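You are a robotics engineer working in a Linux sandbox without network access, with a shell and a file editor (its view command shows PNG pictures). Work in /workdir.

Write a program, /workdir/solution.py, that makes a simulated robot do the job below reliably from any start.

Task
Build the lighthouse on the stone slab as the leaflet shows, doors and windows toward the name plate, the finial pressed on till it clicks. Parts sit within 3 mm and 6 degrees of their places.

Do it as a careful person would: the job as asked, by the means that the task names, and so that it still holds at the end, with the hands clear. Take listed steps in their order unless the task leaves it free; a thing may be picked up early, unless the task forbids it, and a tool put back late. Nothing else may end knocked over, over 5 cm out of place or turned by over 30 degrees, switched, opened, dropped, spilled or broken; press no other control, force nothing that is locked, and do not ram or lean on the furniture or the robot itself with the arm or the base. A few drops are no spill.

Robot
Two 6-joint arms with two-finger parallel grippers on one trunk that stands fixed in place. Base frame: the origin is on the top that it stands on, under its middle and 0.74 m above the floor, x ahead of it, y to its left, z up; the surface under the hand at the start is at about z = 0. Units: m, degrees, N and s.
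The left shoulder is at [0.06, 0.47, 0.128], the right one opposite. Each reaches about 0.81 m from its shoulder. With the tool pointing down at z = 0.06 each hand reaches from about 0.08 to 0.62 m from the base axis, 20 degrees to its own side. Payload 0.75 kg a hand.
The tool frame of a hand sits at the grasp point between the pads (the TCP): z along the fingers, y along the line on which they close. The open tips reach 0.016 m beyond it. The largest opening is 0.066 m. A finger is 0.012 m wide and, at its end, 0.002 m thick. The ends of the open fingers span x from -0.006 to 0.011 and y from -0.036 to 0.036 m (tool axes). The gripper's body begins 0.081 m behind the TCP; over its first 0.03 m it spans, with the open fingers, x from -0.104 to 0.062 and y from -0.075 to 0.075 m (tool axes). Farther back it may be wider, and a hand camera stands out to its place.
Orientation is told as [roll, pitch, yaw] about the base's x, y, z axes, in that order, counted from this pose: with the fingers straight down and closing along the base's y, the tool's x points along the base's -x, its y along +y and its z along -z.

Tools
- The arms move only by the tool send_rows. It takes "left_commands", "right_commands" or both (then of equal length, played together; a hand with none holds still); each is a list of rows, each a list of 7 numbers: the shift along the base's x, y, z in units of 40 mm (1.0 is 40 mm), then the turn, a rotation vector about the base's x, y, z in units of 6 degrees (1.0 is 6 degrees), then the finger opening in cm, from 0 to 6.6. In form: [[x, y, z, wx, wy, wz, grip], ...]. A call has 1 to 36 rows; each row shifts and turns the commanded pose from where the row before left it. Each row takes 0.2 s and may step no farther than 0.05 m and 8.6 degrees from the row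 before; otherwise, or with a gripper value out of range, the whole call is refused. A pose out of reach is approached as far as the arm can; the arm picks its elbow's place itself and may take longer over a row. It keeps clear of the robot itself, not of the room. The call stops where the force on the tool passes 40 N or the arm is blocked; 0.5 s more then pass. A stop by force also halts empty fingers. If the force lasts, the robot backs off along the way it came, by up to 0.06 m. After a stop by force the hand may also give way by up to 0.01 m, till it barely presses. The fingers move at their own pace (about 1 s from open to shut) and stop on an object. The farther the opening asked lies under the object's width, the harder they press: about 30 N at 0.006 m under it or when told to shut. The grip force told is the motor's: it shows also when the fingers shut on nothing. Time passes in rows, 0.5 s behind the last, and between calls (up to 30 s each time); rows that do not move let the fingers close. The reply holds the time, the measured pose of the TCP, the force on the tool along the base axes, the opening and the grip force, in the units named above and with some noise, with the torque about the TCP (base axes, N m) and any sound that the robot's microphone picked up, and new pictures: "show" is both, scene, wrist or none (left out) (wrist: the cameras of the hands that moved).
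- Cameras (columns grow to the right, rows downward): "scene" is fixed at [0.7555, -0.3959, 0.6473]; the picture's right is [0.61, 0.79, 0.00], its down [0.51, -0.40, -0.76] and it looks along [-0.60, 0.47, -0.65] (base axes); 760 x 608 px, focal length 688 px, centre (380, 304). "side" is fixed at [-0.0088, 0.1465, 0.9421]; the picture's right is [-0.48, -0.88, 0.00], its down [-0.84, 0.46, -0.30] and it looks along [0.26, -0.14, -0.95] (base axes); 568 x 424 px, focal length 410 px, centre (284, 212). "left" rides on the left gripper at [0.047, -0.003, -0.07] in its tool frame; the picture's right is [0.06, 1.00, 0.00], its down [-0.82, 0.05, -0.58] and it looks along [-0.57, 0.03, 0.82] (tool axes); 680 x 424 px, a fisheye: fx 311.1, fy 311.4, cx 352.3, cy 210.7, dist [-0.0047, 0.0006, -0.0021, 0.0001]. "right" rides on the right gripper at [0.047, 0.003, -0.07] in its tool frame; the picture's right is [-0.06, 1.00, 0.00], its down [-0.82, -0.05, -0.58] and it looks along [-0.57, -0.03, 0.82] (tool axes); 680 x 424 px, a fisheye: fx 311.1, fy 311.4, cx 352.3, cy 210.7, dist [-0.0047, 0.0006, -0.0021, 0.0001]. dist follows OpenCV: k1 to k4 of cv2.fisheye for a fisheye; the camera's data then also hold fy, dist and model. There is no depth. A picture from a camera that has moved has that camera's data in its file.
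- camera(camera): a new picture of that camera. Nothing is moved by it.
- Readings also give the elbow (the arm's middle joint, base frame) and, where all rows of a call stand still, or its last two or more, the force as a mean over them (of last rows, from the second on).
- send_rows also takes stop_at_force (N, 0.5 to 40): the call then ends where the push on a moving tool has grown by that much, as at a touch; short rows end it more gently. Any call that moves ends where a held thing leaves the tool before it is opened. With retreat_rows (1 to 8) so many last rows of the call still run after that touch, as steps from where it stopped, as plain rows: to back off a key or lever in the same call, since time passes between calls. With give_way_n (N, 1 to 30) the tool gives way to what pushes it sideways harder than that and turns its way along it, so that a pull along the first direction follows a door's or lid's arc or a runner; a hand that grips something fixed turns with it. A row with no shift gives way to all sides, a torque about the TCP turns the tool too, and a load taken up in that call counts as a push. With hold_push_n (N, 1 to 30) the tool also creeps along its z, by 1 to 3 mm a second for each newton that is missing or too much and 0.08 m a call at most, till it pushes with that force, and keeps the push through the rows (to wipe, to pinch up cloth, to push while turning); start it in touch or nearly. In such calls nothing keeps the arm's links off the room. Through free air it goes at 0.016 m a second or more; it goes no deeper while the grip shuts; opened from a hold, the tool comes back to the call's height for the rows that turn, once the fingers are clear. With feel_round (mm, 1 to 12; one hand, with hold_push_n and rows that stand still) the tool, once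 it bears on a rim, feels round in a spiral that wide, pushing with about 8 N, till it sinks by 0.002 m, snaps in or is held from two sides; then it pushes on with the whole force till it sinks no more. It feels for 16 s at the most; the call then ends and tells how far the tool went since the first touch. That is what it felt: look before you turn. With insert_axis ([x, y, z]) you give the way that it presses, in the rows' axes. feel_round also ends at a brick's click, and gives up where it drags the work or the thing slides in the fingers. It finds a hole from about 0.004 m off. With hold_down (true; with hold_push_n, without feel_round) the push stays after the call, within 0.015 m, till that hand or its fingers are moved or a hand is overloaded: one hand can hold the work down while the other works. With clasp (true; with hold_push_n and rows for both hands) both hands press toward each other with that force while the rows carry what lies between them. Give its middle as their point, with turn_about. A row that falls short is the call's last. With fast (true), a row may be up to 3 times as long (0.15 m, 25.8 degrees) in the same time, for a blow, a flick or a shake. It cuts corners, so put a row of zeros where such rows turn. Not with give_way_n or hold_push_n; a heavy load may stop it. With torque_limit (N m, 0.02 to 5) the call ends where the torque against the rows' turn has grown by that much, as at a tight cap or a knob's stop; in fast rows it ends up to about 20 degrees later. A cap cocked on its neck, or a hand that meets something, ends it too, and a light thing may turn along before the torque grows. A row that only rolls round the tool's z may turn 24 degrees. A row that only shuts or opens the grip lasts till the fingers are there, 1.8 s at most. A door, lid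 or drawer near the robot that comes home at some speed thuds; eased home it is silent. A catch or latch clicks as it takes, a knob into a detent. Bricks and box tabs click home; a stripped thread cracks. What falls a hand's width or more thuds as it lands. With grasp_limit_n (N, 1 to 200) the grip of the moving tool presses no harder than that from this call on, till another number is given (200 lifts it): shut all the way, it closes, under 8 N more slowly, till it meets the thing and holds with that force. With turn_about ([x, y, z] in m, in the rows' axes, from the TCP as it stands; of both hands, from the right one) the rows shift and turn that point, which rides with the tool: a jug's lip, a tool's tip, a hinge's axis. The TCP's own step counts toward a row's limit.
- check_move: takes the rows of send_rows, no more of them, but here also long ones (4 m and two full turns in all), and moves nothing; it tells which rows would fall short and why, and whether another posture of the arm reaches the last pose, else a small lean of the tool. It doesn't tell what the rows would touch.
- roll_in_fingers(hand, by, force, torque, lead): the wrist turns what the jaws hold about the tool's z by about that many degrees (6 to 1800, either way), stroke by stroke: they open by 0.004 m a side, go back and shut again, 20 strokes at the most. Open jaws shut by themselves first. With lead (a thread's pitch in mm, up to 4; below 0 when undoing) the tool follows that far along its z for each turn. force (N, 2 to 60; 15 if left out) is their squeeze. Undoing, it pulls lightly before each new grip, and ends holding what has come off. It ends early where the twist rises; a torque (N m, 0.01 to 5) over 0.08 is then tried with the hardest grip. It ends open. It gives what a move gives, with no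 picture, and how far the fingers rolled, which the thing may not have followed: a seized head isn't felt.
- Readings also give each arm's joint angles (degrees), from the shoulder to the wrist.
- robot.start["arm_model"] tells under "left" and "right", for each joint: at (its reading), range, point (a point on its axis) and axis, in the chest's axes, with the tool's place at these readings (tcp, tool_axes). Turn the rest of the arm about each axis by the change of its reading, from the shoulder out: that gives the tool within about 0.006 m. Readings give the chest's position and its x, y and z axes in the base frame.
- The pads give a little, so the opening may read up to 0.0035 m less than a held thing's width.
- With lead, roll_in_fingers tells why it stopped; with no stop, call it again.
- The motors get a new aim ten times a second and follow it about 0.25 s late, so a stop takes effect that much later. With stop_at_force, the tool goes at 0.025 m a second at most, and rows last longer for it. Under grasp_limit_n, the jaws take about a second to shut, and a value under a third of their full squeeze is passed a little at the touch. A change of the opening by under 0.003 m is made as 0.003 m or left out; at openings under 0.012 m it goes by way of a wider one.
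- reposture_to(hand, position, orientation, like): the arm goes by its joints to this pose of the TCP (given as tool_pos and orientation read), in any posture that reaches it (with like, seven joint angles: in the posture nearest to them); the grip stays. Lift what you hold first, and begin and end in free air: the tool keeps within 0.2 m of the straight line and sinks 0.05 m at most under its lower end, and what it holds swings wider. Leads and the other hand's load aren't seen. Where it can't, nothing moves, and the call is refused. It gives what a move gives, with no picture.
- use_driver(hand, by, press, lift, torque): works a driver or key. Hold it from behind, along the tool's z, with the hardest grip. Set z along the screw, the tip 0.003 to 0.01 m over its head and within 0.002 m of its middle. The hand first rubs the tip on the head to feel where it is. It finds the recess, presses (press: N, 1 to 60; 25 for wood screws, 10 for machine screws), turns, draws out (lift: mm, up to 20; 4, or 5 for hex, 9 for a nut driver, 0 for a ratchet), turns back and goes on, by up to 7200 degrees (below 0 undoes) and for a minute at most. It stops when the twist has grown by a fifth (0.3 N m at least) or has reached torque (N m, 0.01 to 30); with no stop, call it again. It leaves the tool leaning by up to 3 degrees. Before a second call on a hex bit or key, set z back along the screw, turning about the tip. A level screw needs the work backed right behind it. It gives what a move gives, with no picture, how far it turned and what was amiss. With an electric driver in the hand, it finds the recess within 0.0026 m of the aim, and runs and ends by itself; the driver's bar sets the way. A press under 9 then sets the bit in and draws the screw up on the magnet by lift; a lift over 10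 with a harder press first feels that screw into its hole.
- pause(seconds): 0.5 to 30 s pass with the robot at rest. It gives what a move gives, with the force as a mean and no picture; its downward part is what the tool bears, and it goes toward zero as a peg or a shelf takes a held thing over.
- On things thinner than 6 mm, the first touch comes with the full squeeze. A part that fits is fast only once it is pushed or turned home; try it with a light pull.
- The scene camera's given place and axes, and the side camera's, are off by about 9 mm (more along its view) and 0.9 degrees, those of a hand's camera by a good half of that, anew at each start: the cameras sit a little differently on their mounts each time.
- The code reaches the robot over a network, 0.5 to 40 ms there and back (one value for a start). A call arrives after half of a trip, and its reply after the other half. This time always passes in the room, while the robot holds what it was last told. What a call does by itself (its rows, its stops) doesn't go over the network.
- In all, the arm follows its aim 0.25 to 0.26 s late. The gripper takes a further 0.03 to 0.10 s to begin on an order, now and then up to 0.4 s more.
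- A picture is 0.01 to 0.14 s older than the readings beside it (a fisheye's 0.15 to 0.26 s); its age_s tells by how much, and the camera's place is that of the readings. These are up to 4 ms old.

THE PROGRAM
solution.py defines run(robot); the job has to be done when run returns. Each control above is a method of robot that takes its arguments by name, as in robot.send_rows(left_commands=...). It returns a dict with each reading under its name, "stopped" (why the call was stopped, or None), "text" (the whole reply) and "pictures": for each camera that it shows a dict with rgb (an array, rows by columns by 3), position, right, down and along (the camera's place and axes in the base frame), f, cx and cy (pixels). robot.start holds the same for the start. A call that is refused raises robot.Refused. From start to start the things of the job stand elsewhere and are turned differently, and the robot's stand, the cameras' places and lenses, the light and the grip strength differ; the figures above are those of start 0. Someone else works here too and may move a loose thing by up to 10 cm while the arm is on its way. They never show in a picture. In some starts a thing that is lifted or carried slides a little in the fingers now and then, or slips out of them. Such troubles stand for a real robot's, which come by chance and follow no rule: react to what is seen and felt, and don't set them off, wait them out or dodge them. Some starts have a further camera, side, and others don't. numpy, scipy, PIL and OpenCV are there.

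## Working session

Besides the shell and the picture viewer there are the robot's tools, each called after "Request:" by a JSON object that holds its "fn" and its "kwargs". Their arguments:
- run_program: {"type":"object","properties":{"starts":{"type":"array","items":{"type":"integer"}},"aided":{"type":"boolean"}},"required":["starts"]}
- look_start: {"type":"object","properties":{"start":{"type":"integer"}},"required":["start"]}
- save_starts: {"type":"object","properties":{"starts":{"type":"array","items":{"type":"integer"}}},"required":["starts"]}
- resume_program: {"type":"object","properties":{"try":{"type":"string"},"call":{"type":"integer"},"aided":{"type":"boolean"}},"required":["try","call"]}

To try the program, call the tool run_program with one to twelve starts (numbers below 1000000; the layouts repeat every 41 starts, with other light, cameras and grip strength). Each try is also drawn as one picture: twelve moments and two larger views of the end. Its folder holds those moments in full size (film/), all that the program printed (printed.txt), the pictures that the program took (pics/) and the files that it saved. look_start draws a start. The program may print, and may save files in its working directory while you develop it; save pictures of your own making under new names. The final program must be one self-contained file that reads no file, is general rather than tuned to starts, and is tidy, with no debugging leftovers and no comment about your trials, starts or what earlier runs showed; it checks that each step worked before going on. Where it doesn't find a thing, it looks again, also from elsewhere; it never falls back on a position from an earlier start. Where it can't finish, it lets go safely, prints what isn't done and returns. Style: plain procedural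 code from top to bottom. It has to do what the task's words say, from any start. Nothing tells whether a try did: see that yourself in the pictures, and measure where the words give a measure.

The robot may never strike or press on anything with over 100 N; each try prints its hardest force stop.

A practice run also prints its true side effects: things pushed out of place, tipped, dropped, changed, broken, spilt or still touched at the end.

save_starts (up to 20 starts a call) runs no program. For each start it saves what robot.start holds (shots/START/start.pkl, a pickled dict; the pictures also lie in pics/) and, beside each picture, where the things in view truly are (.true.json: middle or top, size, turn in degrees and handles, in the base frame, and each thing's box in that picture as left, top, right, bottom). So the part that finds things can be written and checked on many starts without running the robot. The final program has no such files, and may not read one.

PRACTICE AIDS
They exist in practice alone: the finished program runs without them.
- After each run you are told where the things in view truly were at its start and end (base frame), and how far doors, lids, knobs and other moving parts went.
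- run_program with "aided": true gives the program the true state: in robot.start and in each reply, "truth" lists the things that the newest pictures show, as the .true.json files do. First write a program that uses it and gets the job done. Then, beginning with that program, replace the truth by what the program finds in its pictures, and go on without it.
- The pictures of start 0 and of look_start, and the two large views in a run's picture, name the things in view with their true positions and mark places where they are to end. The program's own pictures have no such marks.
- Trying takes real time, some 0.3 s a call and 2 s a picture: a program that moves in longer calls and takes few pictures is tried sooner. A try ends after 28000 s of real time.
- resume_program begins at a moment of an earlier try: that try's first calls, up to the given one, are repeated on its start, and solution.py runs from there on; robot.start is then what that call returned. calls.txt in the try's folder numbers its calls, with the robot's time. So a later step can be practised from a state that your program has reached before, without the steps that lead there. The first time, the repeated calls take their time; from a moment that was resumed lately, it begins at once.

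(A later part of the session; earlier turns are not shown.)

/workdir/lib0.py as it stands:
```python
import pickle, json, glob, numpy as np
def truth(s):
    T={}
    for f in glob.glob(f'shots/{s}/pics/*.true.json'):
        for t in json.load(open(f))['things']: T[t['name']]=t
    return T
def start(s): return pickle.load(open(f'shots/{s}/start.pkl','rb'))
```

```bash
cd /workdir && cat dev/p6_world.py dev/p8_search.py
```

```text
# ---------------------------------------------------------------- what is believed about the arms and the things

def make_world(robot):
    """One joint estimate holds both hands' true poses, the things' poses and the errors of the joints' readings."""
    arms = {side: make_arm(robot.start, side) for side in ("left", "right")}
    things = {name: dict(name=name, shape=form, T=np.eye(4), known=False, score=0, faced=False, built=False, missed=[],
                         may="lie" if name == "finial" else "stand") for name, form in SHAPES.items()}
    movers = [*arms.values(), *things.values()]
    cov = np.eye(6 * (len(movers) + 2)) * MM ** 2
    for k, mover in enumerate(movers):
        mover["rows"] = slice(6 * k, 6 * k + 6)
    world = dict(robot=robot, arms=arms, things=things, movers=movers, cov=cov, heard="")
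    for k, arm in enumerate(arms.values(), len(movers)):
        arm["joint_rows"] = slice(6 * k, 6 * k + 6)
        spreads = np.vstack([own_jacobian(arm, arm["q"]), np.eye(6)]) * JOINT_ERROR
        both = np.r_[arm["rows"], arm["joint_rows"]]
        cov[np.ix_(both, both)] = spreads @ spreads.T + np.diag([2 * MM] * 3 + [DEG] * 3 + [0] * 6) ** 2
    return world


def own_jacobian(arm, q):
    return np.kron(np.eye(2), tool_at(arm, q + arm["offsets"])[:3, :3].T) @ jacobian(arm, q + arm["offsets"])


def believe(world, thing, T, sigma):
    """Take a thing to be at T, give or take sigma, whatever was believed before."""
    rows = thing["rows"]
    world["cov"][rows, :] = world["cov"][:, rows] = 0
    world["cov"][rows, rows] = spread(T, sigma)
    thing.update(T=T, known=True)


def attach(world, thing, base, T, sigma):
    """Take a thing to be at T in the frame of a hand or of another thing, give or take sigma."""
    carry = np.eye(len(world["cov"]))
    carry[thing["rows"]] = adjoint(T) @ carry[base["rows"]]
    world["cov"] = carry @ world["cov"] @ carry.T
    thing.update(T=base["T"] @ T, known=True)
    doubt(world, thing, sigma)


def doubt(world, thing, sigma, frame=None):
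    world["cov"][thing["rows"], thing["rows"]] += spread(thing["T"], sigma, frame)


def doubt_grip(world, arm, share):
    """Allow for the held part having slid and swung between the pads by this share of what it may."""
    if arm["holds"] is not None:
        doubt(world, arm["holds"], share * SLIP, arm["T"] @ pose(PAD))


def loosen(world):
    """Allow for things having been nudged a little: the slab with what is built on it, the others each by itself."""
    slab = world["things"]["slab"]
    riders = np.zeros((len(world["cov"]), 6))
    for thing in known_things(world, [arm["holds"] for arm in world["arms"].values()]):
        if thing is slab or thing["built"]:
            riders[thing["rows"]] = adjoint(inverse(slab["T"]) @ thing["T"])
        doubt(world, thing, NUDGE * (0.12 if thing is slab or thing["built"] else 1))
    world["cov"] += riders @ spread(slab["T"], NUDGE) @ riders.T


def known_things(world, but=()):
    left_out = [other["name"] for other in but if other is not None]
    return [thing for name, thing in world["things"].items() if thing["known"] and name not in left_out]


def is_held(world, thing):
    return any(arm["holds"] is thing for arm in world["arms"].values())


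def take_readings(world, reply):
    """Carry the hands' poses, and what they hold, along with the motors' readings."""
    for side, arm in world["arms"].items():
        tool = read_tool(reply, side)
        q = joints_for(arm, tool)
        T, cov = true_tool(arm, q), world["cov"]
        riders = np.zeros((len(cov), 6))
        riders[arm["rows"]] = np.eye(6)
        if arm["holds"] is not None:
            grip = inverse(arm["T"]) @ arm["holds"]["T"]
            riders[arm["holds"]["rows"]], arm["holds"]["T"] = adjoint(grip), T @ grip
        carry = np.eye(len(cov))
        carry[:, arm["joint_rows"]] += riders @ (own_jacobian(arm, q) - own_jacobian(arm, arm["q"]))
        way = np.linalg.norm(q - arm["q"])
        world["cov"] = carry @ cov @ carry.T + riders @ np.diag(np.repeat(DRIFT, 3) ** 2 * way) @ riders.T
        arm.update(T=T, q=q, tool=tool, width=reply[side + "_grip_width"], force=np.array(reply[side + "_contact_force"]))
        if arm["holds"] is not None and (arm["width"] < 0.6 * arm["held_width"] or "left the tool" in reply["text"]):
            arm["holds"].update(known=False, score=0, may="lean")
            arm["holds"] = None
    world["heard"] += str(reply.get("heard") or "")


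def calibrate_camera(world, arm):
    """Find how the hand's camera sits on its mount from the open fingers in its first picture."""
    view = make_view(world["robot"].start["pictures"][arm["side"]])
    blades = dict(shape=jaws(arm["width"]), T=arm["tool"])
    mask_out(view, covered_by(view, shape(*jaws(arm["width"] - 4 * MM, True)["solids"][2:]), arm["tool"]))
    fit(view, [blades], [], [blades], spread(arm["tool"], [5 * MM] * 3 + [0.4 * DEG] * 3, view["T"]), (30, 20, 10, 5, 3, 2))
    arm.update(mount=inverse(blades["T"]) @ view["T"], gain=1.0)


def mask_fingers(arm, view):
    """Leave the fingers' pixels out of account, except round a held part, whose outline shows against them."""
    fingers, part = jaws(arm["width"], True), arm["holds"]
    hidden = covered_by(view, fingers, arm["T"])
    if part is not None:
        hidden &= ~covered_by(view, part["shape"], part["T"], (41, 17))
        view["fingers"] = [(fingers, inverse(arm["mount"]))]
    mask_out(view, hidden)


def take_view(world, arm):
    """A new picture of a hand's camera, at the pose that it is believed to have."""
    send(world, arm, [arm["command"]])
    view = make_view(world["robot"].camera(camera=arm["side"])["pictures"][arm["side"]], arm["gain"])
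    view.update(T=arm["T"] @ arm["mount"], q=arm["q"])
    mask_fingers(arm, view)
    return view


def update(world, arm, view, chosen, reaches, matches=None):
    """Bring all beliefs in line with the chosen things' edges in a picture."""
    step, world["cov"] = fit(view, chosen, known_things(world, chosen), world["movers"], world["cov"], reaches, arm, matches)
    for each in world["arms"].values():
        each["offsets"] = each["offsets"] + step[each["joint_rows"]]


# ---------------------------------------------------------------- finding things

def tones(rgb):
    """Brightness and two measures of hue, on a log scale."""
    logs = np.log(np.asarray(rgb, np.float32) + 10)
    return logs.mean(-1), logs[..., 0] - logs[..., 1], logs[..., 2] - logs[..., 1]


def paint_map(view, paint):
    """For each pixel, how well it passes for this paint in light or shade."""
    if paint not in view:
        (light, red, blue), (full, red0, blue0) = tones(cv2.GaussianBlur(view["rgb"], (0, 0), 0.7)), tones(PALETTE[paint])
        low, high = BRIGHTNESS.get(paint, (-0.7, 0.3))
        hue = np.hypot(red - red0, blue - blue0) / (0.05 + 0.22 * np.hypot(red0, blue0))
        view[paint] = np.exp(-0.5 * hue ** 2 - 0.5 * ((light - full - (light - full).clip(low, high)) / 0.08) ** 2).astype(np.float32)
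    return view[paint]


def balance_colours(arm, views):
    """Set the camera's gains so that the smooth grey table in the last of its pictures comes out as in the palette."""
    view = views[-1]
    light, red, blue = tones(cv2.GaussianBlur(view["rgb"], (0, 0), 1))
    texture = cv2.blur(np.abs(light - cv2.GaussianBlur(light, (0, 0), 3)), (21, 21))
    grey = (view["free"] > 0) & (rays_of(view, pixel_grid(view))[..., 2] < -0.75) & (np.hypot(red, blue) < 0.25)
    arm["gain"] = PALETTE["table"] / np.median(view["rgb"][grey & (texture < np.quantile(texture[grey], 0.6))], axis=0)
    for view in views:
        view["rgb"] = np.float32(view["rgb"] * arm["gain"])


def find_leaflet(world, views):
    """Place the leaflet's stand where it covers the most paper, and the least table, in these arms' pictures, and then
    fit its outline to the last two."""
    leaflet, samples = world["things"]["leaflet"], []
    for _, view in views:
        papery = np.tanh(8 * (paint_map(view, "paper") - paint_map(view, "table"))) - paint_map(view, "tray")
        pixels = pixel_grid(view, 10)
        pixels = pixels[in_sight(view, pixels)]
        papery = cv2.morphologyEx(cv2.blur(papery, (5, 5)), cv2.MORPH_CLOSE, np.ones((25, 25))) - 0.3
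        samples.append((view["T"][:3, 3], rays_of(view, pixels), sample(papery, pixels)))

    def uncovered(place):
        back, stand = inverse(upright(*place[:2], 0, place[2])), leaflet["shape"]["solids"][0]
        return -sum(papery[hit_block(stand, apply(back, eye), rays @ back[:3, :3].T)[0] < 9].sum() for eye, rays, papery in samples)

    best = min((differential_evolution(uncovered, [(0, 0.8), (-0.6, 0.6), (yaw - 1, yaw + 1)], popsize=10, seed=0, polish=False, tol=0.003)
                for yaw in np.arange(0, 360, 90) * DEG), key=lambda result: result.fun)
    if -best.fun > 100:
        rough, sigma = upright(*best.x[:2], 0, best.x[2]), [12 * MM, 12 * MM, 0.3 * MM, 0.2 * DEG, 0.2 * DEG, 3 * DEG]
        fitted = max((match_from(world, arm, view, leaflet, rough @ pose((x * MM, y * MM, 0)), sigma)
                      for arm, view in views[-2:] for x in (-12, 12) for y in (0, -10, -20, -30)),
                     key=lambda match: (match["support"] - 0.35) * match["edges"])
        believe(world, leaflet, fitted["T"] if fitted["support"] > 0.35 else rough, sigma)


def ground_under(world, xy, thing):
    """Height of the table, tray or slab that a thing would rest on at this spot."""
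    for name, height in GROUNDS.items():
        base = world["things"][name]
        if base["known"] and thing["name"] in PARTS and (np.abs(apply(inverse(base["T"]), [*xy, 0])[:2]) < base["shape"]["high"][:2]).all():
            return height
    return 0.0


def others_of(world, thing):
    """The known things that don't move along with this one."""
    return [other for other in known_things(world, [thing]) if not (other["built"] and thing["name"] == "slab")]


def blobs(world, view, thing, count):
    """Spots, not taken by other things, where a patch of the thing's colour and size stands out from the ground.
    Those far from where it was last seen rank lower."""
    cell, size, others = 3.5 * MM, thing["shape"]["high"] - thing["shape"]["low"], others_of(world, thing)
    level = min(size[2] / 2, 0.02) + 3 * MM
    points = np.stack(np.meshgrid(np.arange(0, 0.75, cell), np.arange(-0.55, 0.55, cell), [level], indexing="ij"), -1)[:, :, 0]
    pixels, eye = project(view, points), view["T"][:3, 3]
    shown, seen = in_sight(view, pixels), np.zeros(points.shape[:2], np.float32)
    index = np.full(shown.shape, -2)
    paint, met = cast(others, eye, unit(points[shown] - eye))[2:]
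    index[shown] = np.where(paint == PAINTS.index("plate"), -3, met)
    grounds = [-1] + [i for i, other in enumerate(others) if other["name"] in GROUNDS and thing["name"] in PARTS]
    for ground in grounds:
        values = sum(sample(paint_map(view, paint), pixels[index == ground]) for paint in KEY_PAINTS[thing["name"]].split())
        seen[index == ground] = (values - np.median(np.r_[values, 0])) * (1 if ground >= 0 else 0.7)
    sigma = min(size[:2]) / cell / 3
    score = cv2.GaussianBlur(seen, (0, 0), sigma) - 0.7 * cv2.GaussianBlur(seen, (0, 0), 2 * sigma)
    peaks = (score == cv2.dilate(score, np.ones((int(2 * sigma) + 3,) * 2))) & (score > 0.015) & np.isin(index, grounds + [-2])
    score = score / (1 + (np.linalg.norm((points - thing["T"][:3, 3])[..., :2], axis=-1) / 0.2) ** 2 * thing["T"][:3, 3].any())
    return list(points[peaks][np.argsort(-score[peaks])][:count, :2])


def overlaps(world, body, depth):
    """Whether a part would reach this deep into another one."""
    others = [other for other in known_things(world) if other["score"] and other["name"] not in (body["name"], *GROUNDS)]
    points = np.vstack([apply(body["T"], surface_points(body["shape"], 6 * MM)), middle(body)])
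    points = np.vstack([points, (points + middle(body)) / 2])
    return body["name"] in PARTS and clearance(points[points[:, 2] > 0], np.zeros((points[:, 2] > 0).sum()), others) < -depth


def lowest(body):
    return apply(body["T"], surface_points(body["shape"], size_of(body) / 30))[:, 2].min()


def attitudes(thing, toppled, yaws):
    """Poses in which a thing, toppled by this turn, rests with its middle over the origin."""
    body = dict(thing, T=pose(R=rot(np.radians(toppled))))
    return [upright(0, 0, 0, yaw * DEG) @ pose(-np.r_[middle(body)[:2], lowest(body)]) @ body["T"] for yaw in yaws]


def near_pose(view, body, others, radius):
    """The shift over the table, up to radius, that best puts a body's edges on those in a coarse picture, and its merit."""
    pixel = np.linalg.norm(middle(body) - view["T"][:3, 3]) / view["focal"][0]
    factor = int(np.clip(size_of(body) / pixel / 45, 1, 8))
    coarse = shrunk(view, factor)
    edges = expected_edges(coarse, [body], others, 5.0)
    if len(edges["local"]) < 8:
        return 0, body["T"]
    steps = np.arange(-radius, radius, 2.5 * factor * pixel)
    shifts = np.stack(np.meshgrid(steps - steps.mean(), steps - steps.mean(), [0]), -1).reshape(-1, 3)
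    merit = edge_merit(coarse, edges, project(coarse, apply(body["T"], edges["local"]) + shifts[:, None]), 1)[1]
    merit = merit.max(-1).sum(-1) / (len(edges["local"]) + 25)
    return merit.max(), pose(shifts[merit.argmax()]) @ body["T"]


def resting(thing, T, sideways):
    """How uncertain the pose of a thing that rests on level ground is. A turn that doesn't show counts as none."""
    if abs(T[2, 2]) < 0.99:
        return [sideways, sideways, 0.3 * MM, 3 * DEG, 3 * DEG, 15 * DEG]
    return [sideways, sideways, 0.3 * MM, 0.2 * DEG, 0.2 * DEG, 15 * DEG * (has_front(thing) or not is_round(thing))]


def share_in_sight(view, body):
    return in_sight(view, project(view, apply(body["T"], surface_points(body["shape"], size_of(body) / 5)))).mean()


def own_share(view, match, others):
    """The share of a match's found edges that neither the edges of other things nor the leaflet's print account for."""
    edges = match["matches"]
    pixels = edges["found"] + np.array([-2.5, 2.5, -14, 14])[:, None, None] * edges["normal"]
    _, facing, paint, _ = cast(others, view["T"][:3, 3], rays_of(view, pixels.reshape(-1, 2)))
    colour = shade(paint, facing).reshape(4, -1, 3)
    own = (np.linalg.norm(colour[0] - colour[1], axis=1) < 15) & (paint.reshape(4, -1) != PAINTS.index("paper")).all(0)
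    return edges["merit"][own].sum() / (edges["merit"].sum() + 1e-6)


def plainness(view, body):
    """How fully and how large the picture shows a fitted body, from 0 to 1. Glass shows only from near and from the side."""
    ray = middle(body) - view["T"][:3, 3]
    pixels, slant = view["focal"][0] * size_of(body) / np.linalg.norm(ray), np.linalg.norm(np.cross(unit(ray), body["T"][:3, 2]))
    large = min(1, pixels / 55, slant / 0.4) ** 3 if body["name"] == "lantern" else min(1, pixels / 30)
    return large * min(1, body["edges"] / 60) * min(1, share_in_sight(view, body) / 0.7)


def match_from(world, arm, view, thing, T, sigma, frame=None):
    """A body like the thing, fitted to the picture from a guess at its pose, with a score for how convincing that is."""
    body, lever = dict(thing, T=T, rest=T, sigma=sigma), adjoint(inverse(arm["T"]) @ T)
    cov = spread(T, sigma, frame) + lever @ world["cov"][arm["rows"], arm["rows"]] @ lever.T * (sigma[0] > 5 * MM and thing["name"] in GROUNDS)
    scale = view["focal"][0] / np.linalg.norm(middle(body) - view["T"][:3, 3])
    reaches = [reach for reach in (24, 16, 12, 8, 4) if reach < scale * min(size_of(body) / 8, 3 * sigma[0])]
    fit(view, [body], others_of(world, thing), [body], cov, reaches + [3, 2, 2])
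    body["score"] = body["support"] * plainness(view, body)
    return body


def best_of(matches):
    return max([*matches, dict(score=0)], key=lambda match: match["score"])


def leaning_matches(world, arm, view, match):
    """Fits of a thing that may lean on something, from a fit of it on level ground."""
    for lean in np.radians([(0, 0, 0), (20, 0, 0), (-20, 0, 0), (0, 20, 0), (0, -20, 0)]):
        T = pose(middle(match), rot(lean)) @ pose(-middle(match)) @ match["T"]
        fitted = match_from(world, arm, view, match, raised(T, lowest(match) - lowest(dict(match, T=T))), ASKEW)
        if -4 * MM < lowest(fitted) - lowest(match) < 18 * MM:
            yield dict(fitted, rest=fitted["T"], score=0.8 * fitted["score"])


def best_match(world, arm, view, thing):
    """The most convincing sight of a thing anywhere on the table in this picture."""
    others, spots, matches = others_of(world, thing), blobs(world, view, thing, 4), []
    radius = size_of(thing) * (0.45 if thing["name"] == "lantern" else 0.35 if thing["may"] == "lean" else 0.25)
    halfway = [(0, 45, 0) if is_round(thing) else (45, 0, 0)] * (thing["may"] == "lean")
    for toppled in [(0, 0, 0)] + (TOPPLED[thing["name"]] + halfway if thing["may"] != "stand" else []):
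        span = 360 if sum(toppled) % 180 or thing["name"] == "slab" else 1 if is_round(thing) else 180
        guesses = [near_pose(view, dict(thing, T=pose((*spot, ground_under(world, spot, thing))) @ way), others, radius)
                   for way in attitudes(thing, toppled, range(-90, span - 90, 15)) for spot in spots]
        guesses = [T for _, T in sorted(guesses, key=lambda guess: -guess[0])[:10] if not overlaps(world, dict(thing, T=T), 5 * MM)]
        matches += [match_from(world, arm, view, thing, T, resting(thing, T, 20 * MM)) for T in guesses[:4]]
    for match in sorted(matches, key=lambda match: -match["score"])[:3 * (thing["may"] == "lean")]:
        matches += leaning_matches(world, arm, view, match)
    return best_of(match for match in matches if own_share(view, match, others) > 0.5 and not overlaps(world, match, 1.7 * MM))


def adopt(world, arm, view, thing, match):
    """Take a match as the thing's new place. The slab takes along what is built on it."""
    riders = [(part, inverse(thing["T"]) @ part["T"]) for part in known_things(world) if part["built"] and thing["name"] == "slab"]
    turn = about("z", yaw_of(match["T"] @ inverse(match["rest"])))
    believe(world, thing, pose((*match["T"][:2, 3], match["rest"][2, 3]), turn @ match["rest"][:3, :3]), [0.1, 0.1, *match["sigma"][2:]])
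    thing.update(score=match["score"], faced=False)
    update(world, arm, view, [thing], (100, 3, 2), match["matches"])
    for part, T in riders:
        attach(world, part, thing, T, NUDGE / 2)


def blur_of(world, arm, view, thing):
    """By how many pixels a thing may lie off its expected place in the picture."""
    link = np.zeros((6, len(world["cov"])))
    link[:, thing["rows"]], link[:, arm["rows"]] = np.eye(6), -adjoint(inverse(arm["T"]) @ thing["T"])
    ray = (middle(thing) - view["T"][:3, 3]) @ thing["T"][:3, :3]
    across = np.cross(unit(ray), link[:3].T).T
    return np.sqrt(np.trace(across @ world["cov"] @ across.T)) / np.linalg.norm(ray) * view["focal"][0]


def track(world, arm, view, but=()):
    """Fit all known things that the picture shows. One that should be in plain sight but isn't there loses its score."""
    for thing in world["things"].values():
        thing.update(edges=0, support=0)
    chosen = [thing for thing in known_things(world, but) if thing["name"] != "leaflet" and share_in_sight(view, thing) > 0.15]
    saved = [mover["T"] for mover in world["movers"]], [each["offsets"] for each in world["arms"].values()], world["cov"]
    while chosen:
        reach = 4 + 3 * max(blur_of(world, arm, view, thing) for thing in chosen)
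        update(world, arm, view, chosen, [r for r in (48, 32, 20, 12, 7) if r < 1.4 * reach] + [4, 2])
        failed = [thing for thing in chosen if thing["support"] < ENOUGH and thing["edges"]]
        if not failed:
            break
        for thing in failed:
            thing["score"] *= plainness(view, thing) < 0.7
        chosen = [thing for thing in chosen if thing["support"] >= ENOUGH]
        for mover, T in zip(world["movers"], saved[0]):
            mover["T"] = T
        for each, offsets in zip(world["arms"].values(), saved[1]):
            each["offsets"] = offsets
        world["cov"], view["T"] = saved[2], arm["T"] @ arm["mount"]
    for thing in chosen:
        if plainness(view, thing) > 0.7:
            thing["score"] = max(thing["score"], thing["support"] * plainness(view, thing))


def search(world, arm, view, names, wanted=None):
    """Look in a picture for those of these things that aren't surely found, and for a better fit of the wanted one."""
    for thing in map(world["things"].get, names):
        if not thing["built"] and not is_held(world, thing) and (thing["score"] < SURE or thing is wanted):
            match = best_match(world, arm, view, thing)
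            rival = thing["support"] * plainness(view, thing) if thing is wanted else thing["score"]
            if match["score"] > max(FOUND.get(thing["name"], 0.35), 1.15 * rival):
                adopt(world, arm, view, thing, match)


def find_pane(world, arm, view, part):
    """If the picture shows a part's door or windows, or the cottage's bare back, turn its believed pose to agree.
    Only they tell whether a cottage that has toppled is upside down."""
    panes = [solid["edges"].reshape(-1, 3) for solid in part["shape"]["solids"] if "edges" in solid and PAINTS[solid["paint"]] == "blue"]
    local = np.array([(x, pane[:, 1].min() + MM, z) for pane in panes for x in np.linspace(pane[:, 0].min(), pane[:, 0].max(), 8)[1:-1]
                      for z in np.linspace(pane[:, 2].min(), pane[:, 2].max(), 6)[1:-1]])
    flips = [np.eye(4)] + [pose(part["shape"]["high"] * UP, about("y", np.pi))] * (part["may"] != "stand" and not is_round(part))
    poses = np.array([part["T"] @ flip @ upright(0, 0, 0, yaw * DEG) for flip in flips for yaw in range(0, 360, 3 if is_round(part) else 180)])
    points, eye = np.array([apply(T, local) for T in poses]), view["T"][:3, 3]
    pixels, rays = project(view, points), unit(points - eye)
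    depth = cast(known_things(world), eye, rays.reshape(-1, 3))[0].reshape(points.shape[:2])
    shown = in_sight(view, pixels) & (depth > np.linalg.norm(points - eye, axis=-1) - 8 * MM) & ((rays * poses[:, None, :3, 1]).sum(-1) > 0.25)
    _, red, blue = tones(sample(view["rgb"], pixels))
    evidence = (shown * ((blue - red).clip(0, 0.4) - 0.06)).mean(1)
    if evidence.max() > (0.11 if is_round(part) else np.sort(evidence)[-2] + 0.035):
        attach(world, part, part, inverse(part["T"]) @ poses[evidence.argmax()], np.zeros(6))
        doubt(world, part, [0, 0, 0, 0, 0, 4 * DEG], part["T"])
        update(world, arm, view, [part], (4, 3, 2))
        part["faced"] = True


def check_load(world, arm, view):
    """Refit what the hand holds from several guesses, in case it has slid or swung in the fingers."""
    part, pads = arm["holds"], arm["T"] @ pose(PAD)
    kept = match_from(world, arm, view, part, part["T"], [0.7 * MM] * 3 + [DEG] * 3)
    guesses = [raised(pads @ pose(R=about("y", swing * DEG)) @ inverse(pads) @ part["T"], -drop * MM)
               for drop, swing in SLIDES[:4 if kept["support"] > 2 * ENOUGH else None]]
    slid = max((match_from(world, arm, view, part, T, SLIP, pads) for T in guesses), key=lambda match: match["support"])
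    if slid["support"] > max(1.25 * kept["support"], 1.4 * ENOUGH):
        attach(world, part, arm, inverse(arm["T"]) @ slid["T"], np.zeros(6))
        doubt_grip(world, arm, 0.7)


def study(world, arm, view, wanted=None):
    """Learn all that a picture tells about the hand and the things."""
    if arm["holds"] is not None:
        check_load(world, arm, view)
    track(world, arm, view)
    search(world, arm, view, [*GROUNDS, *SEARCH_ORDER], wanted)
    for part in known_things(world):
        if has_front(part) and part["score"] and not part["faced"]:
            find_pane(world, arm, view, part)


def look(world, arm, wanted=None):
    study(world, arm, take_view(world, arm), wanted)


def look_at(world, point, azimuth, distance, slant):
    """Have whichever hand can do it most easily look at a point, in about this direction."""
    (points, room), obstacles, options = hand_points(WIDEST), known_things(world), []
    for arm in world["arms"].values():
        for turn in (0, -20, 20, -40, 40):
            for lean in (0, -15, 15):
                T = camera_pose(arm, point, distance, azimuth + turn * DEG, slant + lean * DEG)
                merit = ease(arm, [T], (points, room + 15 * MM), obstacles) - (abs(turn) + abs(lean)) / 70 - 0.4 * arm["parked"]
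                options.append((merit, arm, T))
    merit, arm, T = max(options, key=lambda option: option[0])
    if merit > -5:
        take_turn(world, arm)
        travel(world, arm, T)
        open_wide(world, arm)
        look(world, arm)


def find(world, thing, everywhere=True):
    """Look for a thing where it was and where the others are, from three sides. If that fails, distrust all that is believed
    of the loose parts and look all over the table, for the thing in any attitude. Tells whether it was found."""
    near = [each["T"][:3, 3] * [1, 1, 0] for each in (thing, *map(world["things"].get, list(GROUNDS)[::-1])) if each["T"][:3, 3].any()]
    far = [np.array([x, y, 0]) for y in (-0.1, 0.1, -0.35, 0.35) for x in (0.2, 0.5)]
    for spots, azimuths in ((near, (0, -120, 120)), (near + far, (60, -60, 180)))[:1 + everywhere]:
        if spots is not near and not thing["score"] and thing["name"] in PARTS:
            thing["may"] = "lean"
            for part in map(world["things"].get, PARTS):
                if not part["built"]:
                    part.update(known=False, score=0)
        for azimuth in azimuths:
            for spot in spots:
                if not thing["score"]:
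                    look_at(world, spot, azimuth * DEG, 0.28 if thing["name"] in PARTS else 0.36, 35 * DEG)
    return thing["score"] > 0


def find_front(world, part):
    """Look round a standing part till its door or window has been seen."""
    for turn in (90, -90, 0, 180):
        if has_front(part) and part["score"] and stands(part) and not part["faced"]:
            look_at(world, middle(part), yaw_of(part["T"]) + turn * DEG, 0.2, 50 * DEG)


def survey(world):
    """Get to know the hands' errors and the table, first from high above and then tray by tray."""
    arms, things = list(world["arms"].values()), world["things"]
    for arm in arms:
        calibrate_camera(world, arm)
        send(world, arm, [raised(arm["command"], HIGH - arm["T"][2, 3])])
    views = [(arm, take_view(world, arm)) for arm in arms]
    for arm in arms:
        side = np.sign(arm["shoulder"][1])
        travel(world, arm, camera_pose(arm, np.array([0.34, 0.17 * side, 0]), 0.4, 90 * DEG * side, 0))
    for arm, first in views[:2]:
        view = take_view(world, arm)
        views.append((arm, view))
        balance_colours(arm, [first, view])
        if things["slab"]["known"] and (match := best_match(world, arm, view, things["slab"]))["score"] > 0.3:
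            update(world, arm, view, [things["slab"]], (100, 3, 2), match["matches"])
        track(world, arm, view)
        search(world, arm, view, GROUNDS)
    for arm, view in views:
        view["T"] = true_tool(arm, view["q"]) @ arm["mount"]
    find_leaflet(world, views)
    for arm, view in views[2:]:
        view["T"] = arm["T"] @ arm["mount"]
        study(world, arm, view)
    for tray in (things["tray"], things["other tray"]):
        if tray["known"]:
            look_at(world, tray["T"][:3, 3], 0, 0.28, 35 * DEG)
```

```bash
cd /workdir && find . -name mv.py -not -path './dev_bak*'; cat dev/mv.py; cd dev && python3 mv.py 032_start11619 12-14; ls -la ../v v 2>/dev/null
```

```text
./dev/mv.py
import sys,glob; sys.path.insert(0,'/workdir/dev')
from mont import mont
run=sys.argv[1]; idx=[]
for a in sys.argv[2:]:
    if '-' in a: idx+=range(int(a.split('-')[0]),int(a.split('-')[1])+1)
    else: idx.append(int(a))
f=[x for i in idx for x in glob.glob(f'/workdir/runs/{run}/v{i:03d}.jpg')]
mont(f,3 if len(f)>4 else 2,'/workdir/v/a.jpg',crop=(80,0,600,424))
../v:
total 1952
drwxr-xr-x  2 agent agent   4096 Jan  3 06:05 .
drwxr-xr-x 13 agent agent   4096 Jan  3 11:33 ..
-rw-r--r--  1 agent agent 132932 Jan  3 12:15 a.jpg
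-rw-r--r--  1 agent agent 253521 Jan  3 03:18 b.jpg
-rw-r--r--  1 agent agent 809183 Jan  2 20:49 m_scene0.jpg
-rw-r--r--  1 agent agent 790109 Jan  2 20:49 m_scene1.jpg
```

```bash
cd /workdir && python3 dev/mv.py 032_start11619 13 17 20 35; cat dev/p4_models.py | head -60
```

```text
# ---------------------------------------------------------------- the kit (mm; each thing's origin is under its middle)

def walls(x, y, thickness, height, paint):
    return ([box(-x, x, *sorted((s * y, s * (y - thickness))), 0, height, paint) for s in (-1, 1)]
            + [box(*sorted((s * x, s * (x - thickness))), thickness - y, y - thickness, 0, height, paint) for s in (-1, 1)])


def hoop(inner, outer, low, high, paint):
    return lathe([(r, z, paint) for r, z in ((inner, low), (outer, low), (outer, high), (inner, high), (inner, low))])


def drum(radius, spigot, paint, pane=None):
    solids = [lathe([(0, 0, paint), (radius, 0, paint), (radius - 1.7, 36.2, paint), (spigot, 36.2, "wood"),
                     (spigot, 43.4, "wood"), (spigot - 0.6, 44, "wood"), (0, 44, "wood")])]
    if pane:
        half, low, high, proud = pane
        solids.append(block([(x, y - radius + z / 18, z) for x in (-half, half) for y in (-proud, 2) for z in (low, high)], "blue"))
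    return shape(*solids)


SLAB_RIM = ((-89.7, 29), (-57, 59.3), (68.3, 59.3), (89.5, 39.2), (89.5, -36.2), (67.1, -59.5), (-61.6, -59.5), (-89.7, -39.4))
ROUND_PAD, SQUARE_PAD, BOLLARD = (-37, 8), (45, 22), (48, -36)
TRAY_FLOOR, RIDGE = 5, (32, 265)
TRAY = shape(box(-104, 104, -111, 111, 0, TRAY_FLOOR, "tray"), *walls(104.9, 112.2, 4.1, 15.1, "tray"))
SHAPES = {
    "slab": shape(block([(x, y, z) for x, y in SLAB_RIM for z in (0, 24)], "stone"), box(-57, 13, -54, -36, 24, 24.3, "plate"),
                  block([(SQUARE_PAD[0] + a * (23.6 - c), SQUARE_PAD[1] + b * (15.5 - c), z) for a in (-1, 1) for b in (-1, 1)
                         for c, z in ((0, 24), (0, 31), (0.4, 31.4))], "wood"),
                  lathe([(23, 24, "wood"), (23, 30.9, "wood"), (22.5, 31.4, "wood"), (0, 31.4, "wood")], ROUND_PAD),
                  lathe([(4.8, 24, "black"), (4.8, 44.8, "black"), (3.6, 46, "black"), (0, 46, "black")], BOLLARD)),
    "tray": TRAY,
    "other tray": TRAY,
    "leaflet": shape(block([(x, y, z) for x in (-210, 210) for y, z in ((-96, 0), (96, 0), RIDGE)], "paper")),
    "cottage": shape(*walls(28, 20, 4, 32, "white"), box(-5, 5, -20.2, -19, 0.5, 22, "blue"),
                     *[box(x - 5, x + 5, -20.2, -19, 12, 22, "blue") for x in (-17, 17)]),
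    "roof": shape(block([(x, y, z) for x in (-29.9, 29.9) for y, z in ((-23, 7.8), (-23, 14.9), (0, 30.9), (23, 14.9), (23, 7.8))], "red"),
                  box(-23.5, 23.5, -15.5, 15.5, 0, 7.8, "red")),
    "life ring": shape(lathe([(5.2, 0, "orange"), (12.7, 0, "orange"), (14.5, 1.8, "orange"), (14.5, 8, "orange"), (12.7, 9.8, "orange"),
                              (6.1, 9.8, "orange"), (5.2, 8.8, "shadow"), (5.2, 0, "shadow")])),
    "door drum": drum(28.8, 20.9, "white", (6.4, 2, 24.4, 0.6)),
    "wide red drum": drum(26.7, 19, "red"),
    "window drum": drum(24.8, 16.9, "white", (4.8, 13.2, 27.4, 1.1)),
    "narrow red drum": drum(22.7, 14.9, "red"),
    "gallery": shape(lathe([(0, 0, "black"), (27.9, 0, "black"), (27.9, 12.7, "black"), (14.1, 12.7, "brass"), (14.1, 20.8, "brass"),
                            (10, 20.8, "brass"), (9.2, 19.9, "shadow"), (9.2, 12.7, "black"), (0, 12.7, "black")]),
                     hoop(26, 27.9, 21.1, 22.7, "black")),
    "lamp": shape(lathe([(0, 0, "yellow"), (8.8, 0, "yellow"), (8.8, 19.5, "yellow"), (7.3, 19.5, "bulb"), (7, 24.2, "bulb"),
                         (4.1, 26.9, "bulb"), (0, 26.9, "bulb")])),
    "lantern": shape(lathe([(13.2, 0, "haze"), (17.7, 0, "rim"), (17.7, 1.6, "glint"), (16.9, 1.6, "smoke"), (14.6, 1.6, "glass"),
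                            (14.6, 34.2, "smoke"), (17.7, 34.2, "rim"), (17.7, 35.8, "glint"), (16.9, 35.8, "smoke"),
                            (13.2, 35.8, "haze"), (13.2, 0, "haze")])),
    "dome": shape(lathe([(0, 0, "green"), (13, 0, "green"), (13, 7.1, "green"), (20.9, 7.1, "green"), (20.9, 14.9, "green"), (6.4, 26.6, "green"),
                         (2.85, 26.6, "brass"), (2.85, 32.3, "brass"), (2, 33.1, "brass"), (0, 33.1, "brass")])),
    "finial": shape(lathe([(r, z, "mirror") for r, z in ((0, 0), (7, 0), (7, 14.7), (4.9, 19.4), (2.3, 21), (0, 21))])),
}

TRUNK = dict(shape=shape(lathe([(0, 0, "black"), (55, 0, "black"), (55, 900, "black"), (0, 900, "black")])), T=np.eye(4))
```

View /workdir/v/a.jpg

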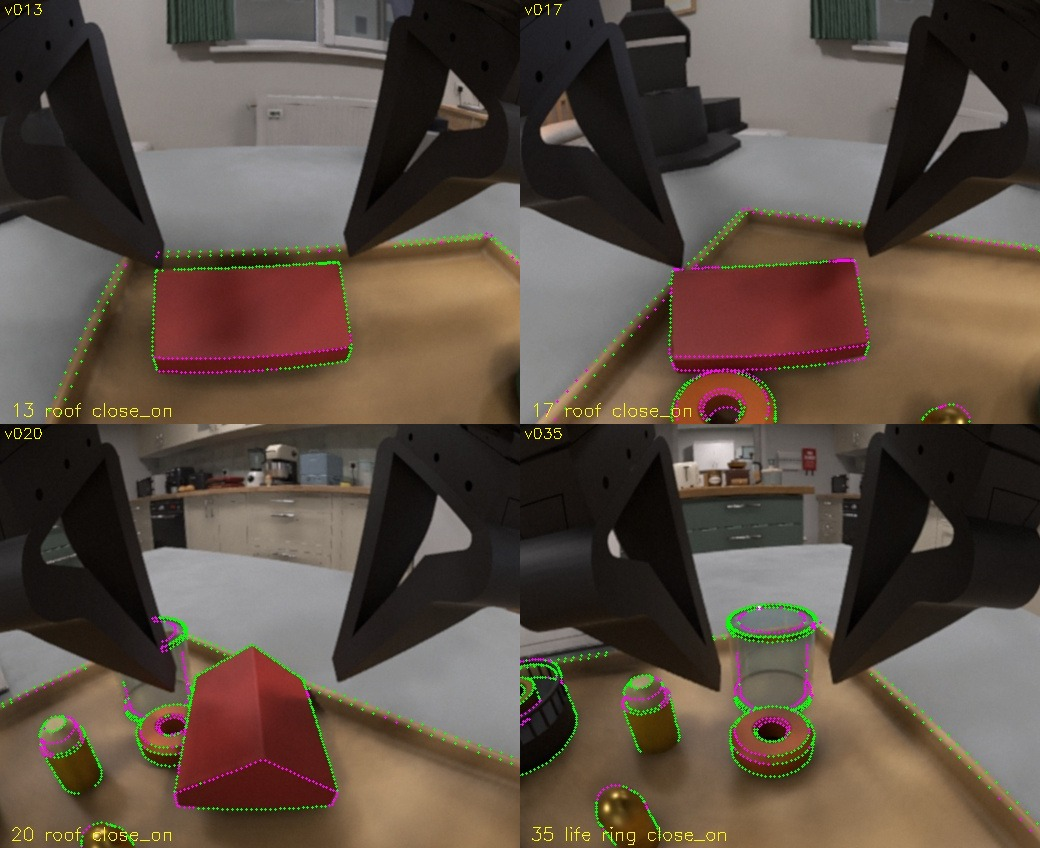

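```bash
cd /workdir && ls runs/032_start11619 | grep -v '^v[0-9]' ; ls runs/032_start11619/pics | head -8; cat dev/x_rec.py; sed -n 60,94p dev/p4_models.py; ls dev/*.py | tr '\n' ' '; cat dev/lib0.py
```

```text
calls.txt
film
film.png
log.txt
pics
printed.txt
solution.py
w000.pkl
w001.pkl
w002.pkl
w003.pkl
w004.pkl
w005.pkl
w006.pkl
w007.pkl
w008.pkl
w009.pkl
w010.pkl
w011.pkl
w012.pkl
w013.pkl
w014.pkl
w015.pkl
w016.pkl
w017.pkl
w018.pkl
w019.pkl
w020.pkl
w021.pkl
w022.pkl
w023.pkl
w024.pkl
w025.pkl
w026.pkl
w027.pkl
w028.pkl
w029.pkl
w030.pkl
w031.pkl
w032.pkl
w033.pkl
w034.pkl
w035.pkl
w036.pkl
w037.pkl
w038.pkl
w039.pkl
w040.pkl
w041.pkl
w042.pkl
w043.pkl
w044.pkl
w045.pkl
w046.pkl
w047.pkl
w048.pkl
w049.pkl
w050.pkl
w051.pkl
w052.pkl
w053.pkl
w054.pkl
w055.pkl
w056.pkl
w057.pkl
w058.pkl
w059.pkl
w060.pkl
w061.pkl
w062.pkl
w063.pkl
w064.pkl
w065.pkl
w066.pkl
w067.pkl
w068.pkl
w069.pkl
w070.pkl
w071.pkl
w072.pkl
w073.pkl
w074.pkl
w075.pkl
w076.pkl
000_left.json
000_left.png
000_right.json
000_right.png
000_scene.json
000_scene.png
000_side.json
000_side.png


import pickle, time, traceback
class Recorder:
    def __init__(s,robot): s.r=robot; s.start=robot.start; s.Refused=robot.Refused; s.n=0; s.t=0; s.pics=0
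    def __getattr__(s,k):
        def call(**kw):
            r=getattr(s.r,k)(**kw); s.n+=1; s.pics+=len(r.get('pictures') or ()); s.last=r; s.t=r.get('t',getattr(s,'t',0)); return r
        return call
np.set_printoptions(precision=1,suppress=True,linewidth=200)
SC=np.array([1e3]*3+[1/DEG]*3)


def jaws(width, whole=False):
    """The finger blades at this opening, in the tool's frame; whole adds the fingers' thick ends."""
    pieces = [[(x, y, 15.8) for x in (-2.1, 7.9) for y in (0, 1.55)] + [(x, y, -25) for x in (-16.2, 16.1) for y in (3.7, 19.2)]]
    if whole:
        pieces += [[(x, y, -25) for x in (-17, 17) for y in (3.7, 20)] + [(x, y, -50) for x in (-27, 22) for y in (5.5, 29)],
                   [(x, y, z) for x, z in ((19, -42), (26, -45), (29, -52), (24, -80), (-24, -80), (-28, -48)) for y in (4.5, 31)]]
    return shape(*[block([(x, s * (y + width / 2 / MM), z) for x, y, z in piece], "finger") for piece in pieces for s in (-1, 1)])


PARTS = list(SHAPES)[4:]
GROUNDS = {"slab": 24 * MM, "tray": TRAY_FLOOR * MM, "other tray": TRAY_FLOOR * MM}
SEARCH_ORDER = ("roof", "wide red drum", "narrow red drum", "door drum", "window drum", "gallery", "dome", "cottage", "life ring",
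                "lamp", "finial", "lantern")
# The turns (rotation vectors in degrees) by which a part may have toppled on level ground.
TOPPLED = {**{name: [(0, 93, 0), (0, 180, 0)] if "drum" in name else [(0, 90, 0)] for name in PARTS},
           "cottage": [(90, 0, 0), (0, 90, 0)], "roof": [(90, 0, 0), (0, 90, 0), (145, 0, 0)],
           "gallery": [(0, 90, 0), (0, 180, 0)], "dome": [(0, 90, 0), (0, 136, 0)]}
FOUND = {"lantern": 0.3, "finial": 0.4}
KEY_PAINTS = dict(zip(SHAPES, ("stone", "tray", "tray", "paper", "white", "red", "orange", "white", "red", "white", "red", "black",
                               "yellow bulb", "smoke", "green", "brass")))
BRIGHTNESS = dict(stone=(-0.35, 0.15), black=(-0.6, 0.25), white=(-0.7, 0.4), paper=(-0.6, 0.1), table=(-0.45, 0.25), brass=(-0.9, 0.6))


def is_round(thing):
    return "profile" in thing["shape"]["solids"][0]


def stands(thing):
    return thing["T"][2, 2] > 0.9


def has_front(thing):
    return thing["name"] in ("cottage", "door drum", "window drum")
dev/_all.py dev/ed.py dev/ev.py dev/hz.py dev/kin.py dev/mk.py dev/mont.py dev/mv.py dev/old_all.py dev/p1_head.py dev/p2_vision.py dev/p3_fit.py dev/p4_models.py dev/p5_arm.py dev/p6_world.py dev/p7_motion.py dev/p8_search.py dev/p9_task.py dev/plot.py dev/probe_base.py dev/shapes_param.py dev/t_align.py dev/t_bench.py dev/t_boot.py dev/t_det.py dev/t_err.py dev/t_fin.py dev/t_find.py dev/t_finger.py dev/t_grip.py dev/t_hard.py dev/t_lan.py dev/t_lan2.py dev/t_lan3.py dev/t_leaf.py dev/t_leaf2.py dev/t_load.py dev/t_mask.py dev/t_mkset.py dev/t_own.py dev/t_p7.py dev/t_parts.py dev/t_plan.py dev/t_prof.py dev/t_reach.py dev/t_reach2.py dev/t_reach3.py dev/t_sag.py dev/t_servo.py dev/t_shape.py dev/t_slab.py dev/t_small.py dev/t_study.py dev/t_trav.py dev/t_x.py dev/viz.py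 dev/x_aid.py dev/x_dbg.py dev/x_drop.py dev/x_pa.py dev/x_play.py dev/x_press.py dev/x_reach.py dev/x_rec.py dev/x_resume.py dev/x_servo.py dev/x_short.py dev/x_survey.py dev/zoom.py cat: dev/lib0.py: No such file or directory
```

```bash
cd /workdir && cat dev/p3_fit.py; cat dev/viz.py | head -50
```

```text
# ---------------------------------------------------------------- fitting shapes to pictures

def middle(body):
    return apply(body["T"], (body["shape"]["low"] + body["shape"]["high"]) / 2)


def size_of(body):
    return np.linalg.norm(body["shape"]["high"] - body["shape"]["low"])


def expected_edges(view, chosen, others, spacing=4.0):
    """Visible edge points of the chosen bodies, each with the colour steps expected across it."""
    eye, focal = view["T"][:3, 3], view["focal"][0]
    bodies = chosen + others + [dict(shape=form, T=view["T"] @ T) for form, T in view["fingers"]]
    owner, local, points, tangents = [], [], [], []
    for i, body in enumerate(chosen):
        gap = np.clip(spacing * np.linalg.norm(middle(body) - eye) / focal, size_of(body) / 60, size_of(body) / 18)
        p, t = outline(body["shape"], apply(inverse(body["T"]), eye), gap)
        owner.append(np.full(len(p), i)), local.append(p)
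        points.append(apply(body["T"], p)), tangents.append(t @ body["T"][:3, :3].T)
    owner, local, points, tangents = map(np.concatenate, (owner, local, points, tangents))
    pixel = project(view, points)
    along = project(view, points + 1e-4 * tangents) - pixel
    distance = np.linalg.norm(points - eye, axis=1)
    normal = unit(along[:, ::-1] * [1, -1])
    keep = np.nonzero(in_sight(view, pixel + 3 * normal) & in_sight(view, pixel - 3 * normal)
                      & (np.linalg.norm(along, axis=1) * distance / focal > 0.25e-4))[0]

    def across(offsets):
        rays = rays_of(view, pixel[keep, None] + offsets[:, None] * normal[keep, None]).reshape(-1, 3)
        depth, facing, paint, index = cast(bodies, eye, rays)
        shaped = (len(keep), len(offsets))
        return depth.reshape(shaped), shade(paint, facing).reshape(*shaped, 3) @ OPPONENT, index.reshape(shaped)

    depth, colour, index = across(np.array([-0.4, 0.4]))
    keep = keep[(depth.max(1) > distance[keep] * (1 - 1.5 / focal)) & (index == owner[keep, None]).any(1)
                & (np.linalg.norm(colour[:, 1] - colour[:, 0], axis=1) > 15)]
    colour = across(np.arange(-3.5, 4))[1]
    sharp, soft = (gaussian_filter1d(colour, blur, axis=1, mode="nearest") for blur in (0.9, np.hypot(0.9, view["bleed"])))
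    steps = np.diff(edge_tones(np.concatenate([sharp[..., :1], soft[..., 1:]], -1), soft[..., 0]), axis=1) * TAPER
    return dict(owner=owner[keep], local=local[keep], pixel=pixel[keep], normal=normal[keep], steps=steps)


def edge_merit(view, edges, pixel, reach):
    """How well the picture shows each expected edge, for shifts of up to reach pixels across it.
    The step in brightness may differ from the expected one by what a shadow makes."""
    offsets = np.arange(-reach - 3.5, reach + 4)
    grid = pixel[..., None, :] + offsets[:, None] * edges["normal"][:, None]
    tangent = edges["normal"][:, None, ::-1] * [1, -1]
    colour = (sample(view["tones"], grid + 0.8 * tangent) + sample(view["tones"], grid - 0.8 * tangent)) / 2
    seen = np.lib.stride_tricks.sliding_window_view(np.diff(colour, axis=-2), 7, axis=-2)
    size = np.linalg.norm(edges["steps"], axis=(1, 2))[:, None] + 1e-6
    light, expected = seen[..., 0, :] @ SHARP_STEP, edges["steps"][:, None, :, 0] @ SHARP_STEP
    shadow = (light - expected).clip(-SHADOW_STEP, SHADOW_STEP)
    strength = np.einsum("...ndck,nkc->...nd", seen, edges["steps"]) + shadow * light
    strength = strength / np.sqrt(size ** 2 + 2 * shadow * expected + shadow ** 2 + 1e-4)
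    likeness = strength / (np.sqrt(np.einsum("...ck,...ck,k->...", seen, seen, TAPER[:, 0])) + 1e-6)
    merit = likeness.clip(0, 1) ** 3 * strength.clip(0) / (np.abs(strength) + 0.045 + 0.15 * size)
    return strength, merit * in_sight(view, grid[..., 3:-4, :])


def matched_edges(view, chosen, others, reach):
    """The expected edges with the place where each is found in the picture and how convincingly."""
    factor = max(1, reach // 4)
    view, reach = shrunk(view, factor), reach // factor
    edges = expected_edges(view, chosen, others, 4.0 if reach < 5 else 7.0)
    strength, merit = edge_merit(view, edges, edges["pixel"], reach + 1)
    before, here, after = strength[:, :-2], strength[:, 1:-1], strength[:, 2:]
    shifts = np.arange(-reach, reach + 1)
    merit = merit[:, 1:-1] * ((here >= before) & (here > after))
    at = np.arange(len(merit)), (merit * np.exp(-0.7 * (shifts / reach) ** 2)).argmax(1)
    shift = shifts[at[1]] + (0.5 * (after - before)[at] / ((2 * here - before - after)[at].clip(1e-6))).clip(-0.5, 0.5)
    return dict(edges, found=(edges["pixel"] + shift[:, None] * edges["normal"] + 0.5) * factor - 0.5, merit=merit[at])


def edge_errors(view, body, edges, mine):
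    """Distances (pixels) of a body's edges from the found ones, and their slopes by a step in the body's own axes."""
    points = apply(body["T"], edges["local"][mine])
    pixels = project(view, points + 1e-5 * np.vstack([np.zeros(3), body["T"][:3, :3].T])[:, None])
    errors = ((pixels - edges["found"][mine]) * edges["normal"][mine]).sum(-1)
    slope = (errors[1:] - errors[0]).T / 1e-5
    return errors[0], np.c_[slope, np.cross(edges["local"][mine], slope)]


def model_error(view, body):
    """Covariance of the error with which one picture shows a body's pose, however many edges it has."""
    ray = (middle(body) - view["T"][:3, 3]) @ body["T"][:3, :3]
    pixel = np.linalg.norm(ray) / view["focal"][0]
    cov = np.diag(np.repeat([0.1 * MM + 0.15 * pixel, (0.2 * MM + 0.4 * pixel) / size_of(body)], 3) ** 2)
    cov[:3, :3] += np.outer(ray, ray) * ((0.1 * MM + 0.4 * pixel) / size_of(body)) ** 2
    return cov


def fit(view, chosen, others, movers, cov, reaches, hand=None, matches=None):
    """Shift the movers (whose poses have the covariance cov, in their own axes) till the chosen bodies' edges lie on those
    in the picture; the camera rides on hand. Notes in each chosen body how many of its edges were in sight and what share
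    of them was found. Returns the step taken and the covariance after it."""
    origins, step = [mover["T"] for mover in movers], np.zeros(len(cov))
    rows = {id(mover): slice(6 * k, 6 * k + 6) for k, mover in enumerate(movers)}
    for reach in reaches:
        edges, matches = matches or matched_edges(view, chosen, others, reach), None
        for tolerance in np.maximum(reach * np.array([1.0, 0.6, 0.35, 0.25]), 0.6):
            H, g = np.zeros_like(cov), np.zeros(len(cov))
            for i, body in enumerate(chosen):
                mine = edges["owner"] == i
                if not mine.any():
                    continue
                error, J = edge_errors(view, body, edges, mine)
                weight = 4 * edges["merit"][mine] ** 2 / (1 + (error / tolerance) ** 2) ** 2 / max(1, reach / 3) ** 2
                h = J.T @ (J * weight[:, None])
                soften = np.linalg.inv(np.eye(6) + h @ model_error(view, body))
                link = np.zeros((6, len(cov)))
                link[:, rows[id(body)]] = np.eye(6)
                if hand is not None:
                    link[:, rows[id(hand)]] = -adjoint(inverse(hand["T"]) @ body["T"])
                H, g = H + link.T @ soften @ h @ link, g + link.T @ soften @ J.T @ (weight * error)
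            after = np.linalg.solve(np.eye(len(cov)) + cov @ H, cov)
            step = after @ (H @ step - g)
            for mover, origin in zip(movers, origins):
                mover["T"] = origin @ nudged(np.eye(4), step[rows[id(mover)]])
            if hand is not None:
                view["T"] = hand["T"] @ hand["mount"]
    for i, body in enumerate(chosen):
        mine = edges["owner"] == i
        support = edges["merit"][mine] * np.exp(-0.5 * edge_errors(view, body, edges, mine)[0] ** 2)
        body.update(edges=len(support), support=support.sum() / max(1, len(support)), matches=edges)
    return step, (after + after.T) / 2


def spread(T, sigma, frame=None):
    """Covariance, in the own axes of T, of errors with these sizes along and about the axes of a frame, or else of the base."""
    lever = adjoint(inverse(pose(T[:3, 3]) if frame is None else frame) @ T)
    return lever @ np.diag(np.square(sigma)) @ lever.T
import sys; sys.path.insert(0,'/workdir/dev'); import mk; mk.load()
from _all import *
import pickle, glob
from mont import mont
np.set_printoptions(precision=1,suppress=True,linewidth=200)
SC=np.array([1e3]*3+[1/DEG]*3)
NAMES={'stone slab':'slab','black gallery':'gallery','yellow lamp':'lamp','clear lantern':'lantern','green dome':'dome','white cottage':'cottage','red roof':'roof','orange life ring':'life ring','brass finial':'finial','lighthouse leaflet':'leaflet'}
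def tname(t): return ('tray' if t['centre'][1]>0 else 'other tray') if 'tray' in t['name'] else NAMES.get(t['name'],t['name'])
def events(run):
    f=open(f'/workdir/runs/{run}/events.pkl','rb')
    while True:
        try: yield pickle.load(f)
        except (EOFError,pickle.UnpicklingError): return
def roi_of(view,body,m=12,size=None):
    f=body['shape'];c=np.array([(x,y,z) for x in(f['low'][0],f['high'][0]) for y in(f['low'][1],f['high'][1]) for z in(f['low'][2],f['high'][2])])
    u=project(view,apply(body['T'],c));H,W=view['rgb'].shape[:2]
    c=(u.min(0)+u.max(0))/2; s=size or (u.max(0)-u.min(0)).max()/2+m; s=min(s,H/2-1)
    c=np.clip(c,s,(W-s,H-s))
    return int(c[0]-s),int(c[1]-s),int(c[0]+s),int(c[1]+s)
def overlay(view,chosen,others=[],roi=None,k=1,flip=True,size=None,text=None):
    H,W=view['rgb'].shape[:2]; x0,y0,x1,y1=roi or (0,0,W,H)
    if size: k=size/(x1-x0)
    im=cv2.resize(view['rgb'][y0:y1,x0:x1,::-1].clip(0,255).astype(np.uint8),None,fx=k,fy=k,interpolation=cv2.INTER_CUBIC)
    if chosen:
        e=matched_edges(view,chosen,others,2)
        for u,f,m in zip(e['pixel'],e['found'],e['merit']):
            q=((u-(x0,y0)+.5)*k-.5).round().astype(int)
            good=m>0.2 and np.linalg.norm(u-f)<1
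            cv2.circle(im,tuple(q.tolist()),1 if k>1.5 else 0,(0,255,0) if good else (255,0,255),-1)
    im=np.ascontiguousarray(im[::-1,::-1]) if flip else im
    if text: cv2.putText(im,text,(3,13),0,0.45,(0,255,255),1)
    return im
```

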